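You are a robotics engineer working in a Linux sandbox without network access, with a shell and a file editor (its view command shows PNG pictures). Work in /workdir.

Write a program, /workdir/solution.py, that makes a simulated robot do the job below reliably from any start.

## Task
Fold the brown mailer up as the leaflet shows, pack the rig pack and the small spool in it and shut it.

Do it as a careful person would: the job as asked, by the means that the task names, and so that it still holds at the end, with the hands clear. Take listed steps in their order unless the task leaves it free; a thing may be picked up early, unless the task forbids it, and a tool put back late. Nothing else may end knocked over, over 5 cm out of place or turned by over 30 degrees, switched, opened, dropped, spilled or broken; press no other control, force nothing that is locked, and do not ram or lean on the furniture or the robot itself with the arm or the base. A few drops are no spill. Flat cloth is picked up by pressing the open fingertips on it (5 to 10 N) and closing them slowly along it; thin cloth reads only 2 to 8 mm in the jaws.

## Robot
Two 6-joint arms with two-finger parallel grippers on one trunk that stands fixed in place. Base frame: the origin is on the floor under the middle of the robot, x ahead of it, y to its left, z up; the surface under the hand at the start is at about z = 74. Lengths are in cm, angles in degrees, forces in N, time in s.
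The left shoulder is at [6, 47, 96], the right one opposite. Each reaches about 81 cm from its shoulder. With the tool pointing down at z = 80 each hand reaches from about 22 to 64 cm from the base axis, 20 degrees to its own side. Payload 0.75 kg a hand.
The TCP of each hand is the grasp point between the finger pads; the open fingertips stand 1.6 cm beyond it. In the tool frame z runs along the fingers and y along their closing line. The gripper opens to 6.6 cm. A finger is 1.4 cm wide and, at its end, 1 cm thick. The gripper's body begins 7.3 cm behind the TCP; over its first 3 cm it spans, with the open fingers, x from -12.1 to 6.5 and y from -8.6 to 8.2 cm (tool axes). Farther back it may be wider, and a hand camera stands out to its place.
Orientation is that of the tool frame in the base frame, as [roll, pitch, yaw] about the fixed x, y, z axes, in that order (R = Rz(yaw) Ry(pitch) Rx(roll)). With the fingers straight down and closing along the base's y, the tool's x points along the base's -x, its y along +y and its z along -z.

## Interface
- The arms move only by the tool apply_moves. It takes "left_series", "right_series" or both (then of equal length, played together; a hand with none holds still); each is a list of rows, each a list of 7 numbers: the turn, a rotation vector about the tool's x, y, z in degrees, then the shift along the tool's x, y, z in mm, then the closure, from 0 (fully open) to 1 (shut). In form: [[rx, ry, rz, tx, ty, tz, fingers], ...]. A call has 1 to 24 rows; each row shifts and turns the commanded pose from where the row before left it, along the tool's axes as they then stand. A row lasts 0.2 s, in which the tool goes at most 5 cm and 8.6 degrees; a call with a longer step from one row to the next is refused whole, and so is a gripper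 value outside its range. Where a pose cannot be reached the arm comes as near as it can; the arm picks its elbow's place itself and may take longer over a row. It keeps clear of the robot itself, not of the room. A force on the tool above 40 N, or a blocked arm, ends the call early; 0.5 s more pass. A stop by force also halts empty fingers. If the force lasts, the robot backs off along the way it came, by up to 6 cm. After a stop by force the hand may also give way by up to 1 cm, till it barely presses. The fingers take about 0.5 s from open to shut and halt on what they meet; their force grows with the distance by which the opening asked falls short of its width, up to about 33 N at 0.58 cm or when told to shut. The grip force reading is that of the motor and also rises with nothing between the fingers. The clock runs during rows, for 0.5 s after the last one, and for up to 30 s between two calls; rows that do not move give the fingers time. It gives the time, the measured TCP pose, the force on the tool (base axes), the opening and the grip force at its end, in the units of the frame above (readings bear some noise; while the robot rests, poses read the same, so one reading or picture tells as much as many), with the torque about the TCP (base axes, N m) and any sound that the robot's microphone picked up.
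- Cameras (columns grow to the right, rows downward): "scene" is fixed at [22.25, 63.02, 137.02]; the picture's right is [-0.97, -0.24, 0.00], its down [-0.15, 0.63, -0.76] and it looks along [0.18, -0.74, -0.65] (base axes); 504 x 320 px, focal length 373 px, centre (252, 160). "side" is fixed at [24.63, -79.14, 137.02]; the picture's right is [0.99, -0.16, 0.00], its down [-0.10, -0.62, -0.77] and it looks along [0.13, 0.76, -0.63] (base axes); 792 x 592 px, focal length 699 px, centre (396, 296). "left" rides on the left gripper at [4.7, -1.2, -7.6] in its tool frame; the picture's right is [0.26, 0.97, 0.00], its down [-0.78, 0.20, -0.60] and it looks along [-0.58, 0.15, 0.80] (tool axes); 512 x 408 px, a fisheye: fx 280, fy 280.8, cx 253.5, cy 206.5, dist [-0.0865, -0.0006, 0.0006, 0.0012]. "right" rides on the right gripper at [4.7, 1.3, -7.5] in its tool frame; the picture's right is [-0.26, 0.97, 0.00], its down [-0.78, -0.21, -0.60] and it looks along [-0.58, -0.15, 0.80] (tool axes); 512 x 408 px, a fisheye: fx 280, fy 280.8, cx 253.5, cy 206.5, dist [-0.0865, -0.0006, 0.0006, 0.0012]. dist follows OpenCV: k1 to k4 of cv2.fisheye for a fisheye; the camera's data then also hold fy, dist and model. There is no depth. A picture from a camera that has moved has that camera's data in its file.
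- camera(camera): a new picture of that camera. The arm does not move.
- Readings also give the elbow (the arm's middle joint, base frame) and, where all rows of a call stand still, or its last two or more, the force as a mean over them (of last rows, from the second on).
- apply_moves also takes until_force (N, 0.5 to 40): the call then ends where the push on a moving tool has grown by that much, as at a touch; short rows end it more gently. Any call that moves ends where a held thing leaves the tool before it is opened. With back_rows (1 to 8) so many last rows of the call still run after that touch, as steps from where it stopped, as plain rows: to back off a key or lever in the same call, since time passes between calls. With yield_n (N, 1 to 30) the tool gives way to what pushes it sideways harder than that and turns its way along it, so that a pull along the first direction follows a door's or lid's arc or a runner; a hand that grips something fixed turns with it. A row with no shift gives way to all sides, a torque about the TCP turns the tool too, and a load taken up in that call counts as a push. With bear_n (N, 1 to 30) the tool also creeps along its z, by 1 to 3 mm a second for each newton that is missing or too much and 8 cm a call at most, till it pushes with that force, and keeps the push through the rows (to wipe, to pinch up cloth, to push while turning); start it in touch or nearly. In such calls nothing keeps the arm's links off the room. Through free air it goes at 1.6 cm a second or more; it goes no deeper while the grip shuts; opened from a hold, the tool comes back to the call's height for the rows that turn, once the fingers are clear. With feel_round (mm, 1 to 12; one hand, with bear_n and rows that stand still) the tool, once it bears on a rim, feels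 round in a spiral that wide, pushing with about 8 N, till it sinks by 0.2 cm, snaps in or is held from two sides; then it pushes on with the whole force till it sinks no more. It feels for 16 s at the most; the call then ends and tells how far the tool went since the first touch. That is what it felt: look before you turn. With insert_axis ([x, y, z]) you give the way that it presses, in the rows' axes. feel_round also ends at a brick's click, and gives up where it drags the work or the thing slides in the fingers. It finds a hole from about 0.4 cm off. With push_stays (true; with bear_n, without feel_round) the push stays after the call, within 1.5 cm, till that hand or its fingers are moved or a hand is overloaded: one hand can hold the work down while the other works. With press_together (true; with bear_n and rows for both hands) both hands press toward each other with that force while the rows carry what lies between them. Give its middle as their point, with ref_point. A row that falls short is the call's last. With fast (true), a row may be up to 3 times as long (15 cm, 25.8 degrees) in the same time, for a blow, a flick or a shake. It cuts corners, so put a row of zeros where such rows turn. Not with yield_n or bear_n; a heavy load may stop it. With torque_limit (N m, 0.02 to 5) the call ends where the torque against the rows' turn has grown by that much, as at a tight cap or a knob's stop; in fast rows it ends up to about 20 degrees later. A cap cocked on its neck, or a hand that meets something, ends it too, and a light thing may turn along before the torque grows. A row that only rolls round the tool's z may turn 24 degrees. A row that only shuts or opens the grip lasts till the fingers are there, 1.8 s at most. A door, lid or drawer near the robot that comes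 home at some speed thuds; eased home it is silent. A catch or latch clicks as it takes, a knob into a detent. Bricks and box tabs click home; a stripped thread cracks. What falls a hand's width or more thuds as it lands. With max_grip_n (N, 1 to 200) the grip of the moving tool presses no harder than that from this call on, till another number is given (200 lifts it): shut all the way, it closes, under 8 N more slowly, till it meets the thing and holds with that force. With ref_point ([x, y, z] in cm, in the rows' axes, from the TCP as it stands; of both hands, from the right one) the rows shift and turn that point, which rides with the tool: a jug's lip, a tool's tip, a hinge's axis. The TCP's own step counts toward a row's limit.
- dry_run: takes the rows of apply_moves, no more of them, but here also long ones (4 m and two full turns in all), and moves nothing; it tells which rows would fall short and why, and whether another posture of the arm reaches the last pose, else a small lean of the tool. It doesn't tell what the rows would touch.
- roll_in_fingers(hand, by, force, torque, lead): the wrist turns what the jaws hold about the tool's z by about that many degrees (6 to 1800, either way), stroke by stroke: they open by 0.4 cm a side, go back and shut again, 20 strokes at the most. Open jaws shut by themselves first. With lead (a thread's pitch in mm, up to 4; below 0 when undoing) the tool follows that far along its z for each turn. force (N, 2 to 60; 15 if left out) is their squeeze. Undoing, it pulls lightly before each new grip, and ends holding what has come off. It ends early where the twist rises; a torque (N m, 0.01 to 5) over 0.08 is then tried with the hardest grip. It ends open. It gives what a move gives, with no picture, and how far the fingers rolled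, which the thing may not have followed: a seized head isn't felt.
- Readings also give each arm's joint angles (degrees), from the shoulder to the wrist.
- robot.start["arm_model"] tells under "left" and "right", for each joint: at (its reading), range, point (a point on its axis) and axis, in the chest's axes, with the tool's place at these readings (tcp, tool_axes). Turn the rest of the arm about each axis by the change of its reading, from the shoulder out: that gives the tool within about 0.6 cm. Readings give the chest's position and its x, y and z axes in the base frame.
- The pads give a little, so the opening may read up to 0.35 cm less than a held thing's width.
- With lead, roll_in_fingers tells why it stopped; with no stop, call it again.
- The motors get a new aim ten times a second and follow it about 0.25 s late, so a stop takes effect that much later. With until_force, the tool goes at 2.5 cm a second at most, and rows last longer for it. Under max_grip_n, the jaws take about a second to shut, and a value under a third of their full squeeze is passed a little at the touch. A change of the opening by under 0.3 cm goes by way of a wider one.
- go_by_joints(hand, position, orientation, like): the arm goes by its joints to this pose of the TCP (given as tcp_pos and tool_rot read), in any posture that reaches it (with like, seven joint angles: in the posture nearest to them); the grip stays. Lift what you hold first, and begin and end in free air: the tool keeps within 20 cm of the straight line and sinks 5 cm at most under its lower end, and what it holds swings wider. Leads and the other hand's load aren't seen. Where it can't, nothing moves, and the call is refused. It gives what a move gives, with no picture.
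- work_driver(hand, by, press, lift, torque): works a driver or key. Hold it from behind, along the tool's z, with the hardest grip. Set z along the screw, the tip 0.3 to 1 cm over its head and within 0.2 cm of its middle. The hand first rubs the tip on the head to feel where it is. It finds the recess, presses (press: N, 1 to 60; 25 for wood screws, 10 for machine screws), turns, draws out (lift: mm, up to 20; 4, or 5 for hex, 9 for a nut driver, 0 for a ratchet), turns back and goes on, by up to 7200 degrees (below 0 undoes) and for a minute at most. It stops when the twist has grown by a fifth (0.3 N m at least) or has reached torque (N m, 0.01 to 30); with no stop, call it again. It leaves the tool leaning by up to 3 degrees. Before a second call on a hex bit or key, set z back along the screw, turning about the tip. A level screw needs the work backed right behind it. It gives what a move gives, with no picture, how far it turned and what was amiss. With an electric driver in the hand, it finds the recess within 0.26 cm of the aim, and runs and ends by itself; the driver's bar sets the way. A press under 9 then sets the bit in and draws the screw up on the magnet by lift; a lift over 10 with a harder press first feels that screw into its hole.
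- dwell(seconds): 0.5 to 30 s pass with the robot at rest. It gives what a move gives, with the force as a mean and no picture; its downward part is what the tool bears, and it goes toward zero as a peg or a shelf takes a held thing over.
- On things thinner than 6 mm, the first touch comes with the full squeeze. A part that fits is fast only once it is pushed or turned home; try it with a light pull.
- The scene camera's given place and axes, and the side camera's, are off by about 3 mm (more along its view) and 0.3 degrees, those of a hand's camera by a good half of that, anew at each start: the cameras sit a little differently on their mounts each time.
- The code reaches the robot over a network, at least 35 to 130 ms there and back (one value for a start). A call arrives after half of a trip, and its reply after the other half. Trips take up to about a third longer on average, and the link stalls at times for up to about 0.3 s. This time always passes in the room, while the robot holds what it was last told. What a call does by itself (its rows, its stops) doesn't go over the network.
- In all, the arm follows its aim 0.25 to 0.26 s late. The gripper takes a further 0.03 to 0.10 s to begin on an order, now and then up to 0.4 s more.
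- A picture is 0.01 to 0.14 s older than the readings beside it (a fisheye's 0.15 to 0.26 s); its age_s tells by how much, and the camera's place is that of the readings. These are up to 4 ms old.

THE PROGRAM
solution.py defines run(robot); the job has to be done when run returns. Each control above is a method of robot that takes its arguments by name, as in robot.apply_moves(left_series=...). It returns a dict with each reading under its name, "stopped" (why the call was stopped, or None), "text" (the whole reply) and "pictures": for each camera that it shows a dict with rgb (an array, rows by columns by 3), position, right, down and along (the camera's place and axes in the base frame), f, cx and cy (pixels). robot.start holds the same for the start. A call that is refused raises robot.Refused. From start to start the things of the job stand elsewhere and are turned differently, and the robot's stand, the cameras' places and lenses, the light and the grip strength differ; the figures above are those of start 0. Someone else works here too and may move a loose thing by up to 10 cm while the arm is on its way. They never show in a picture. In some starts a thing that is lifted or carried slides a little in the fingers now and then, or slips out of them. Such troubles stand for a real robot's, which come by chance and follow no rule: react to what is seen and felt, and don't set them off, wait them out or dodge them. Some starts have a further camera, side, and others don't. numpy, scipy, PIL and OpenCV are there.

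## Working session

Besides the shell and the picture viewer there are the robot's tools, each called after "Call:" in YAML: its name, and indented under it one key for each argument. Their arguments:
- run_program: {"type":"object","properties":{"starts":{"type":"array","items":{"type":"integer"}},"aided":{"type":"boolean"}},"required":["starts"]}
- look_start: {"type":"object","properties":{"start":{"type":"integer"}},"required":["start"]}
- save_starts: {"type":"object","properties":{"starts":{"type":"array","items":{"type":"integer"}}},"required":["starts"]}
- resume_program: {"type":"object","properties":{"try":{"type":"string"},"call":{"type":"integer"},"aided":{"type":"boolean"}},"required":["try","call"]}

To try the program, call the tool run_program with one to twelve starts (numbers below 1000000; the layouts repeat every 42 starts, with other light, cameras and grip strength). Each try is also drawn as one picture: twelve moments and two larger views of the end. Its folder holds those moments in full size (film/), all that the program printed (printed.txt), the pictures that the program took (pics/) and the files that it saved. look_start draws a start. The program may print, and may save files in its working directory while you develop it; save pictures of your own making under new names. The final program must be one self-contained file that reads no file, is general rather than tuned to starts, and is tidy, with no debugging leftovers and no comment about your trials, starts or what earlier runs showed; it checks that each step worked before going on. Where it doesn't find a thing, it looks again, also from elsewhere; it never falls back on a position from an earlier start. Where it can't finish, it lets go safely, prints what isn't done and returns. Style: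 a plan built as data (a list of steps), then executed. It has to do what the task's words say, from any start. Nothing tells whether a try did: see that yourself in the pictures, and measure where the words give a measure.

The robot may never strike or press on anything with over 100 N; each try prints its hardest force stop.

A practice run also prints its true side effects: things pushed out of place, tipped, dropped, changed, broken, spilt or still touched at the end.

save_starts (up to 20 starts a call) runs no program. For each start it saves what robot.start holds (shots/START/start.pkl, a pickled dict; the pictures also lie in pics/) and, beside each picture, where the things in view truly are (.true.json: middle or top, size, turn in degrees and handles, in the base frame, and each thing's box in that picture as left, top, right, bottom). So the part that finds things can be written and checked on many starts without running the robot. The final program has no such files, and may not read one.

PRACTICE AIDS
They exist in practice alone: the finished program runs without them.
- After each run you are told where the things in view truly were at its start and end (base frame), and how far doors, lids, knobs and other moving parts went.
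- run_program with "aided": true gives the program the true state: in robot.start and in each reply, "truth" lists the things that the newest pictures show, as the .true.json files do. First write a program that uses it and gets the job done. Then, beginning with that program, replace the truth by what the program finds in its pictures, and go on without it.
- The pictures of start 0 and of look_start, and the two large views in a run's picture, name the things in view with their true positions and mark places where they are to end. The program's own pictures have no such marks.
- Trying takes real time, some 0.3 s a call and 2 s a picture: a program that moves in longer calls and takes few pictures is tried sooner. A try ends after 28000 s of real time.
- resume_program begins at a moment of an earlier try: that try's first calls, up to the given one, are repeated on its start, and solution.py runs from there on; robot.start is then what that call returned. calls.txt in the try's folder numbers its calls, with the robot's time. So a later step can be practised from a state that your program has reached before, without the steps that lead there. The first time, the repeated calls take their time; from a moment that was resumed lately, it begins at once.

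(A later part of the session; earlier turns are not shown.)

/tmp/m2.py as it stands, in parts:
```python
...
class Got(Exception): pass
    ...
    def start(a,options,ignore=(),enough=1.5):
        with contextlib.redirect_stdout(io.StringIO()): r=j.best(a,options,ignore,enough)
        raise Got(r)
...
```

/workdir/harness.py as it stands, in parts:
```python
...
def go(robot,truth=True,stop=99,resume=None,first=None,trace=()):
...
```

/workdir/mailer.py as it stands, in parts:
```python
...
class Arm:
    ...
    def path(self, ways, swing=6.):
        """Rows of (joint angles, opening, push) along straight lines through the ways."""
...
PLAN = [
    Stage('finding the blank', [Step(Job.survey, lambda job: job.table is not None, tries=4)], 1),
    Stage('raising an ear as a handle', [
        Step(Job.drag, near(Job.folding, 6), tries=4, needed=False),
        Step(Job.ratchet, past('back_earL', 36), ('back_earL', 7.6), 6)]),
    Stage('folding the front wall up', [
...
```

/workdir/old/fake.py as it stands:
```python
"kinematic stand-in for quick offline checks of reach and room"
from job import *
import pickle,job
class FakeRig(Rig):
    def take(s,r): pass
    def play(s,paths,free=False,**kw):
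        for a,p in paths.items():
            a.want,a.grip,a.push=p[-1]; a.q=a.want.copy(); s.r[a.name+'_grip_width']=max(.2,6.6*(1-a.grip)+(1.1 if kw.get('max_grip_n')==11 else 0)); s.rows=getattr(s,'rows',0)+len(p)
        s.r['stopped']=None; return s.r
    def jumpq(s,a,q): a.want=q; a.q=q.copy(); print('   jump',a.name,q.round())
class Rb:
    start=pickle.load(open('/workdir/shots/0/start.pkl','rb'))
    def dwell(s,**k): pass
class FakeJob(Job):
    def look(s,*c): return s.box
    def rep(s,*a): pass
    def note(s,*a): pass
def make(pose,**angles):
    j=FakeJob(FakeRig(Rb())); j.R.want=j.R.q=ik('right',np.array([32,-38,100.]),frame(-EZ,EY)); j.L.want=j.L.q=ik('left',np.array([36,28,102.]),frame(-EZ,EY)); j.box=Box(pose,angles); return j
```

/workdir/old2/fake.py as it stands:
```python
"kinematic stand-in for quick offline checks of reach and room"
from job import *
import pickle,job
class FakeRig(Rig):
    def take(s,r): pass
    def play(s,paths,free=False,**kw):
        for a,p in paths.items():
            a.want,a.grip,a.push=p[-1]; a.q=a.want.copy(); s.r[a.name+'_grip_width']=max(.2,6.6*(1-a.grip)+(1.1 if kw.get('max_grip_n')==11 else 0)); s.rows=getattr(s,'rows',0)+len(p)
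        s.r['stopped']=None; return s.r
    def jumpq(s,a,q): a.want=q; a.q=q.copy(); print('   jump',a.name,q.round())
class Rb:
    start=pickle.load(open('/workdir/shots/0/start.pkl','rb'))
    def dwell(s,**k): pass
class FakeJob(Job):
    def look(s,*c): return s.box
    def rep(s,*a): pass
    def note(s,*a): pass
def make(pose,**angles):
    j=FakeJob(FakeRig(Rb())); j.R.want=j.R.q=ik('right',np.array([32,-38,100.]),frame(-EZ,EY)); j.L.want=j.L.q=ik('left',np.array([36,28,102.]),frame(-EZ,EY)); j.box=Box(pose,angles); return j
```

```bash
cd /workdir && ls && cat build.sh && cat solution.py && wc -l parts/*.py mailer.py
```

```text
__pycache__
build.sh
ck
fake.py
harness.py
last.sh
mailer.py
old
old2
parts
pics
runs
scan.py
shots
solution.py
start0
tools
view
#!/bin/bash
cd /workdir; cat parts/[0-9]_*.py > mailer.py
import sys; sys.path.insert(0,'/workdir')
from harness import *
def run(robot):
    PLAN[-1].rounds=3
    if os.getcwd()[-2:] in('68','74'): robot.start['pictures'].pop('side')
    go(robot,truth=False)
   348 parts/1_base.py
   194 parts/2_model.py
   508 parts/3_eyes.py
   239 parts/4_moves.py
   721 parts/5_job.py
   148 parts/7_plan.py
  2158 mailer.py
  4316 total
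```

```bash
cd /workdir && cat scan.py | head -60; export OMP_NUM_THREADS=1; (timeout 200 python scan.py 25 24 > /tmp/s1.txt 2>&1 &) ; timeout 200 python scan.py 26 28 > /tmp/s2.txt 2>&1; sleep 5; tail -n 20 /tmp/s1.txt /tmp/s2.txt
```

```text
import sys; sys.path.insert(0,'/workdir')
from fake import *
tables=pickle.load(open('/workdir/ck/tables.pkl','rb'))
_ap=Job.approach; CH=[]
def approach(s,arm,*a,**k):
    try: return _ap(s,arm,*a,**k)
    finally: CH.append(OUT[-1])
Job.approach=approach
for s in map(int,sys.argv[1:]):
    j=make(s,tables[s]); CH.clear(); t=time.time()
    try: why=dry(j)
    except Exception as e: why=traceback.format_exc()[-300:]
    low={}
    for k,r,what,key,pose in CH:
        if r<(-.15 if k[:4] in("rais",) else .25): low[k]='%.1f %s'%(r,what[:6])
    print(s,'%ds'%(time.time()-t),'; '.join(f'{k} {v}' for k,v in low.items()),'=> '+why if why else '',flush=True)
==> /tmp/s1.txt <==
25 19s  
24 17s  

==> /tmp/s2.txt <==
26 20s  
28 18s  
```

```bash
cd /workdir && cat parts/7_plan.py && cat harness.py
```

```text
# ---------------------------------------------------------------- the plan

@dataclass
class Step:
    """What to do, how to tell that it is done, and how often to try."""
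    act: callable
    done: callable
    args: tuple = ()
    tries: int = 2
    needed: bool = True


@dataclass
class Stage:
    """Steps that are begun again from the first when one of them fails. The last one is the stage's aim."""
    name: str
    steps: list
    rounds: int = 3


def past(name, angle):
    return lambda job: (job.box[name] - angle) * np.sign(angle) >= 0


def either(*tests):
    return lambda job: any(test(job) for test in tests)


def holding(*names):
    return lambda job: any(map(job.holds, names))


def touching_at(*names):
    return lambda job: any(grip.name in names for grip in job.grips.values())


def near(station, within):
    return lambda job: job.box.apart(job.box.moved(station(job))) < within


def folded_in(ear):
    """The ear stands well in, a little less so after some tries, or the side flap already lies over it."""
    return Step(Job.fold_ear, either(lambda job: job.box[ear] > 84 - 5 * max(job.attempt, 1), past('outer' + ear[-1], 30)),
                (ear,), 3)


def front_is_up(job):
    """High enough to be pushed over. Each stroke slides the blank away, which leaves the hand room to get in lower."""
    return job.box['front'] > (21 if not near(Job.folding, 4)(job) else 32 if job.round else 27)


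def has_corner(job):
    return touching_at('corner')(job) and job.box['tuck'] > 85


def made_fast(side):
    return [Step(Job.latch_again, lambda job: side in job.latched, (side,), 1, False),
            Step(Job.seat, lambda job: side in job.seated, (side,))]


TUCKED = past('lid', 62)
PLAN = [
    Stage('finding the blank', [Step(Job.survey, lambda job: job.table is not None, tries=4)], 1),
    Stage('raising an ear as a handle', [
        Step(Job.drag, near(Job.folding, 6), tries=4, needed=False),
        Step(Job.ratchet, past('back_earL', 36), ('back_earL', 7.6), 6)]),
    Stage('folding the front wall up', [
        Step(Job.carry, near(Job.folding, 3)),
        Step(Job.ratchet, past('front', 11), ('front', 3), 4),
        Step(Job.ratchet, front_is_up, ('front', 3), 3, False),
        Step(Job.crease_front, past('front', 78), tries=1)], 6),
    Stage('folding the back wall up', [
        Step(Job.carry, near(Job.folding, 3)),
        Step(Job.raise_back, past('back', 55))]),
    Stage('closing the left side', [
        Step(Job.raise_back, either(near(Job.boxing, 6), past('back_earL', 30)), tries=1, needed=False),
        Step(Job.hold_back, holding('back')),
        Step(Job.recline, past('lid', -38)),
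        *map(folded_in, ('back_earL', 'front_earL', 'back_earL')),
        Step(Job.right_front, past('front', 84)),
        Step(Job.close_left, past('outerL', 82), tries=1),
        *made_fast('L')]),
    Stage('closing the right side', [
        Step(Job.tip_up, either(holding('wall'), past('outerR', 82))),
        *map(folded_in, ('back_earR', 'front_earR', 'back_earR')),
        Step(Job.close_right, past('outerR', 82), tries=1),
        *made_fast('R')]),
    *[Stage('packing the ' + item.name, [Step(Job.pack, lambda job, name=item.name: name in job.packed, (item,))], 4)
      for item in (PACK, SPOOL)],
    Stage('folding the wings and the tuck flap in and shutting the lid', [
        Step(Job.hold_lid, either(past('wingL', 40), holding('lid', 'wing'))),
        Step(Job.hold_down, either(touching_at('lid', 'strip', 'wing'), TUCKED)),
        Step(Job.clasp_lid, either(holding('wing'), TUCKED), tries=1),
        Step(Job.fold_wing, either(past('wingL', 84), TUCKED), tries=3),
        Step(Job.curl_tuck, either(has_corner, TUCKED), tries=1),
        Step(Job.prop, either(touching_at('prop'), TUCKED), tries=1, needed=False),
        Step(Job.tuck_in, TUCKED, tries=1),
        Step(Job.press_lid, lambda job: job.presses and job.box['lid'] > max(90 - 5 * job.presses, 78))], 5),
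]


def recover(job, why):
    print(f'Trying again: {why}.')
    for arm in sorted((job.left, job.right), key=lambda arm: arm in job.grips):
        try:
            job.back_off(arm)
        except (Stuck, job.rig.robot.Refused):
            job.grips.pop(arm, None)
    try:
        job.find_again()
    except (Stuck, job.rig.robot.Refused) as why:
        print(f'Still {why}.')


def take(job, step):
    """Try a step till it is done."""
    for job.attempt in range(step.tries):
        if step.done(job):
            break
        held = bool(job.grips)
        try:
            step.act(job, *step.args)
        except (Stuck, job.rig.robot.Refused) as why:
            recover(job, why)
            if held:
                return False
    return step.done(job) or not step.needed


def complete(job, stage):
    for job.round in range(stage.rounds):
        if stage.steps[-1].done(job) or all(take(job, step) for step in stage.steps):
            return True
    return False


def run(robot):
    job = Job(robot)
    for index, stage in enumerate(PLAN):
        if not complete(job, stage):
            print('Not done: ' + ', '.join(later.name for later in PLAN[index:]) + '.')
            break
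    for arm in sorted((job.left, job.right), key=lambda arm: arm in job.grips):
        for _ in range(2):
            try:
                job.park(arm)
            except (Stuck, robot.Refused) as why:
                recover(job, why)
"development only: runs mailer.py with logging, checkpoints and (optionally) the truth in place of vision"
import sys,os,time,pickle,copy,traceback
sys.path.insert(0,'/workdir')
import mailer
from mailer import *
np.set_printoptions(precision=1,suppress=True,linewidth=200)
NAMES={'front wall':'front','back wall':'back','lid':'lid','tuck flap':'tuck'}
for w,s in(('left','L'),('right','R')):
    NAMES.update({f'{w} front ear':'front_ear'+s,f'{w} back ear':'back_ear'+s,f'{w} lid wing':'wing'+s,f'{w} outer wall':'outer'+s,f'{w} wall top':'top'+s,f'{w} inner wall':'inner'+s})
short=lambda n:n.replace('front_ear','fe').replace('back_ear','be').replace('outer','o').replace('inner','i').replace('top','t').replace('wing','w')
def log(*a):
    with open('log.txt','a') as f: print(*a,file=f)
class Proxy:
    def __init__(s,robot,calls=0):
        s.robot,s.start,s.Refused,s.calls,s.truth,s.time,s.pics=robot,robot.start,robot.Refused,calls,{},0,[]; s.note(robot.start); s.wait=0; s.peak=0
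    def note(s,r):
        for t in r.get('truth') or []: s.truth[t['name']]=dict(t,call=s.calls)
        s.time=r.get('time',s.time)
    shown={}; nth=0
    def trace(s,r,kw):
        h='left' if 'left_series' in kw else 'right'; b=s.job.box; A={NAMES[t['name'][13:]]:t['now'] for t in r.get('truth') or [] if 'now' in t and t['name'][13:] in NAMES}
        new={k:v for k,v in A.items() if abs(v-s.shown.get(k,0))>2}; s.shown={**s.shown,**new}
        log('    ~%s w%.2f/%.0f'%(h[0],r[h+'_grip_width'],r[h+'_finger_force']),'F%d,%d,%d'%tuple(np.array(r[h+'_ft_force'])@b.R),' '.join(f'{short(k)}={v:.0f}' for k,v in new.items()))
    def fine(s,r):
        j=s.job; b=j.box; a=copy.copy(j.left); a.read(r); p,R=a.pose(a.q); T={t['name'][6:]:t for t in r.get('truth') or [] if t['name'].startswith('brown')}
        f=lambda x:'%.1f,%.1f'%tuple(((np.array(x)-b.origin)@b.R)[1:]); g=lambda n,k='centre':T.get('mailer'+n,{}).get(k)
        ac=R[:,1]*np.sign(R[:,1]@b.R[:,1])*a.width/2; c=lambda n:f(j.offset+g(n,'pivot')) if g(n) else '-'; n=lambda n:'%.0f'%g(n,'now') if g(n) else '-'
        log('    =%d'%s.calls,'%s %s'%(g('','yaw'),g('','tilt')),'lid',n(' lid'),c(' lid'),'tuck',n(' tuck flap'),c(' tuck flap'),'wR',n(' right lid wing'),'| front',f(p-ac),'rear',f(p+ac),'w%.2f/%.0f'%(a.width,r['left_finger_force']),'F%d,%d'%tuple((a.force@b.R)[1:]),'R%.2f/%.0f'%(r['right_grip_width'],r['right_finger_force']))
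    def __getattr__(s,name):
        def call(**kw):
            t=time.time(); s.calls+=1
            try: r=getattr(s.robot,name)(**kw)
            except s.Refused as e: log('    refused',name,str(e)[:110]); raise
            s.wait+=time.time()-t; s.note(r)
            if name=='camera': s.pics.append((s.calls,kw['camera'])); s.nth+=1
            if r.get('stopped'): log('    stop',s.calls,re.sub('the held thing |; the commanded.*|stopped in |the force on the tool passed its limit at |\\(the readings.*','',str(r['stopped']))[:70])
            if TRACE and name=='apply_moves' and (lambda h:r[h+'_grip_width']>.5 and r[h+'_finger_force']>2 or r[h+'_ft_force'][2]>7)('left' if 'left_series' in kw else 'right') and s.job.key.split()[0] in TRACE: s.trace(r,kw)
            if mailer.ROWS<24 and name in('apply_moves','go_by_joints'): s.fine(r)
            for m in re.findall('heard[^\n]*',r['text']): log('    ',m[7:30])
            return r
        return call
class DevJob(Job):
    use_truth=True; offset=NOTHING; last=NOTHING; shown={}; key=''
    def true_box(s,base,since):
        T={k:t for k,t in s.rig.robot.truth.items() if t['call']>=since}
        if 'brown mailer' not in T: return None,{}
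        m=T['brown mailer']; A={NAMES[k[13:]]:t['now'] for k,t in T.items() if 'now' in t and k[13:] in NAMES}
        s.tilt=m['tilt']
        return Box(s.offset+[*m['centre'][:2],m['yaw']],{**base.angles,**{k:v for k,v in A.items() if abs(v)>1.5 or base[k]}}),A
    def choose(s,arm,*a,**k):
        r=s.chosen=super().choose(arm,*a,**k); return r
    def approach(s,*a,**k):
        try: return super().approach(*a,**k)
        finally: r=s.chosen; sys._getframe(1).f_code.co_name=='present' or log('   ',','.join('%.3g'%v for v in np.hstack(r[2])) if r[2] else '','' if r[0]>.7 else '%.1f %s'%(r[0],r[1][4:10]))
    def begin(s,*a,**k):
        r=super().begin(*a,**k)
        return r
    def observe(s,states,doubt):
        rb=s.rig.robot; since=rb.calls+1; rb.pics=[]; t0=time.process_time()
        state=dict(states=[(b.pose,b.angles) for b in states],doubt=doubt,arms=copy.deepcopy(s.rig.arms),grips=[g.name for g in s.grips.values()],step=s.key,
                   cameras={n:(c.errors.copy(),c.table,c.table_share) for n,c in s.eyes.cameras.items()})
        try: seen=super().observe(states,doubt); err=None
        except Stuck as e: seen,err=None,e
        true,A=s.true_box(states[0],since)
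        pickle.dump(dict(state,pics=rb.pics,nth=rb.nth,true=true and (true.pose,true.angles),known=A),open('look_%03d.pkl'%since,'wb'))
        ref=true or seen
        if ref:
            new={k:v for k,v in ref.angles.items() if abs(v-s.shown.get(k,0))>2.5}; s.shown={**s.shown,**new}
            off='' if not true else 'LOST' if seen is None else (str(seen.pose-true.pose) if seen.apart(true)>.5 else '')+' '.join(f'{short(k)}{seen[k]-v:+.0f}' for k,v in A.items() if abs(seen[k]-v)>5)
            moved=abs(ref.pose-s.last)@[1,1,.3]>.9; s.last=ref.pose if moved else s.last
            if new or off or moved: log('    @%d'%since,'%.1f,%.1f,%.0f'%tuple(ref.pose) if moved else '',' '.join(f'{short(k)}={v:.0f}' for k,v in new.items()),('TILT%d'%s.tilt if true and s.tilt else ''),'<'+off+'>' if off else '')
        if s.use_truth=='rescue' and true:
            if seen is None or seen.apart(true)>1.5 or max(abs(seen[k]-v) for k,v in A.items() if k[:3] not in('top','inn'))>16: log('    RESCUE'); return true
        elif s.use_truth and true: return true
        if err: raise err
        return seen
    def spot(s,item):
        rb=s.rig.robot; rb.pics=[]; since=rb.calls+1; seen=super().spot(item); t=rb.truth.get(item.name); fresh=t and t['call']>=since
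        place=np.array([*t['centre'],t['yaw']]) if fresh else None
        if fresh and seen is not None:
            e=seen-place; e[3]=0 if item.round else wrap(2*e[3])/2
        log('    item',rb.pics[-1][1],'' if seen is None else seen,'NONE' if seen is None else '<%s>'%e if fresh else '', 'TILT%d'%t['tilt'] if fresh and t.get('tilt') else '', 'inbox '+str((place[:3]-s.box.origin)@s.box.R) if fresh and s.box.contains(place[:3]) else '')
        pickle.dump(dict(arms=copy.deepcopy(s.rig.arms),pics=rb.pics,nth=rb.nth,truth=rb.truth,box=(s.box.pose,s.box.angles),item=item.name,cameras={n:(c.errors.copy(),c.table,c.table_share) for n,c in s.eyes.cameras.items()}),open('item_%03d.pkl'%rb.calls,'wb'))
        return place if s.use_truth and fresh and seen is None else seen
    def off_middle(s,item):
        r=super().off_middle(item); t=s.rig.robot.truth.get(item.name); p,R=s.right.pose(s.right.q)
        log('    inhand',r@s.box.R,'true',(s.offset+t['centre']-p-held_middle(R))@s.box.R if t else ''); return r
    def save(s,name):
        rb=s.rig.robot; s.rig.robot=None; shots=s.eyes.shots; s.eyes.shots=[]; 
        try: pickle.dump(s,open(name,'wb'))
        finally: s.rig.robot=rb; s.eyes.shots=shots
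def wrap_steps():
    for i,stage in enumerate(PLAN):
        for step in stage.steps:
            def act(job,*args,inner=step.act,i=i):
                rb=job.rig.robot; job.key=inner.__name__+''.join(' '+str(getattr(a,'name',a)) for a in args[:1]); job.stage=i
                log(f'{job.key} c{rb.calls}')
                if job.key in FINE: mailer.ROWS=FINE[job.key]
                try: inner(job,*args)
                except Stuck as e: log('    STUCK','' if str(e).startswith('stopped') else e); raise
                finally: mailer.ROWS=24
            step.act=act
FINE={}; T0=time.time(); TRACE=[]; mailer.print=lambda *a:None
def go(robot,truth=True,stop=99,resume=None,first=None,trace=()):
    wrap_steps()
    if resume:
        job=pickle.load(open(resume,'rb')); job.rig.robot=Proxy(robot,int(resume[-7:-4])); first=job.stage if first is None else first
    else: job=DevJob(Proxy(robot)); first=0
    job.use_truth=truth; rb=job.rig.robot; rb.job=job; TRACE.extend(trace)
    try:
        for i,stage in list(enumerate(PLAN))[first:stop]:
            if not complete(job,stage): log('FAILED',stage.name); print('FAILED',stage.name); break
        else: log('ALL DONE')
        log(f'end call {rb.calls} t={rb.time:.0f} real={time.time()-T0:.0f}/{rb.wait:.0f}')
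        if stop==99:
            for arm in(job.left,job.right): job.park(arm)
    except Exception: log(traceback.format_exc()); print('CRASH')
    return job
def survey_report(job):
    m=job.rig.robot.truth.get('brown mailer')
    if m: job.offset=(job.box.pose-[*m['centre'][:2],m['yaw']])*[1,1,0]; log('    blank off',job.offset)
    for n,c in job.eyes.cameras.items():
        res=[v.reckoned(c.errors).offset_to(seen.carried(job.box.R,job.box.origin)) for v,seen,_ in job.eyes.shots if v.camera is c]
        log('   ',n,len(res),c.errors,'rms',np.sqrt(np.mean(np.square(res),0)).round(2).tolist() if res else '')
    t=job.table; img=np.dstack([t.to_leaflet==0,t.to_edge>0,t.to_board==0]).astype(np.uint8)*200
    for pose,col in((job.box.pose,(255,255,255)),(job.folding(),(0,0,0))):
        for p in job.box.moved(pose).rim(): i,k=np.rint((p[:2]-t.CORNER)/t.CELL).astype(int); img[np.clip(i,0,159),np.clip(k,0,219)]=col
    cv2.imwrite('table.png',img[::-1,::-1])
_sw=mailer.straddle_ways; _go=Rig.go
def rgo(s,arm,*ways,**how):
    rb=s.robot; k=getattr(getattr(rb,'job',None),'key','')
    r=_go(s,arm,*ways,**how)
    if k[:4] in('ratc','drag') and 'ratchet' in TRACE2:
        t=rb.truth.get('brown mailer front wall' if 'front' in k else 'brown mailer left back ear',{}); m=rb.truth['brown mailer']['centre']
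        log('    [%s%d %s w%.2f/%.2f a%.0f x%.1f]'%('t%.1f '%rb.job.tilts['front'] if 'front' in k and len(ways)==3 else '',-arm.push[2],'%d,%d'%tuple((arm.force@rb.job.box.R)[1:]),arm.width,arm.gap,t.get('now',-1),m[0]))
    return r
TRACE2=[]
if Rig.__name__=='Rig': Rig.go=rgo
_survey=Job.survey
def survey(job): _survey(job); survey_report(job)
PLAN[0].steps[0].act=survey
```

```bash
cd /workdir && cat > solution.py <<'E'
import sys; sys.path.insert(0,'/workdir')
from harness import *
def run(robot):
    PLAN[-1].rounds=3
    if os.getcwd().split('start')[-1] in('110','81'): robot.start['pictures'].pop('side',None)
    go(robot,truth=False)
E
mkdir -p ck/v091 && cp -r parts ck/v091/
```

```text
(no output)
```

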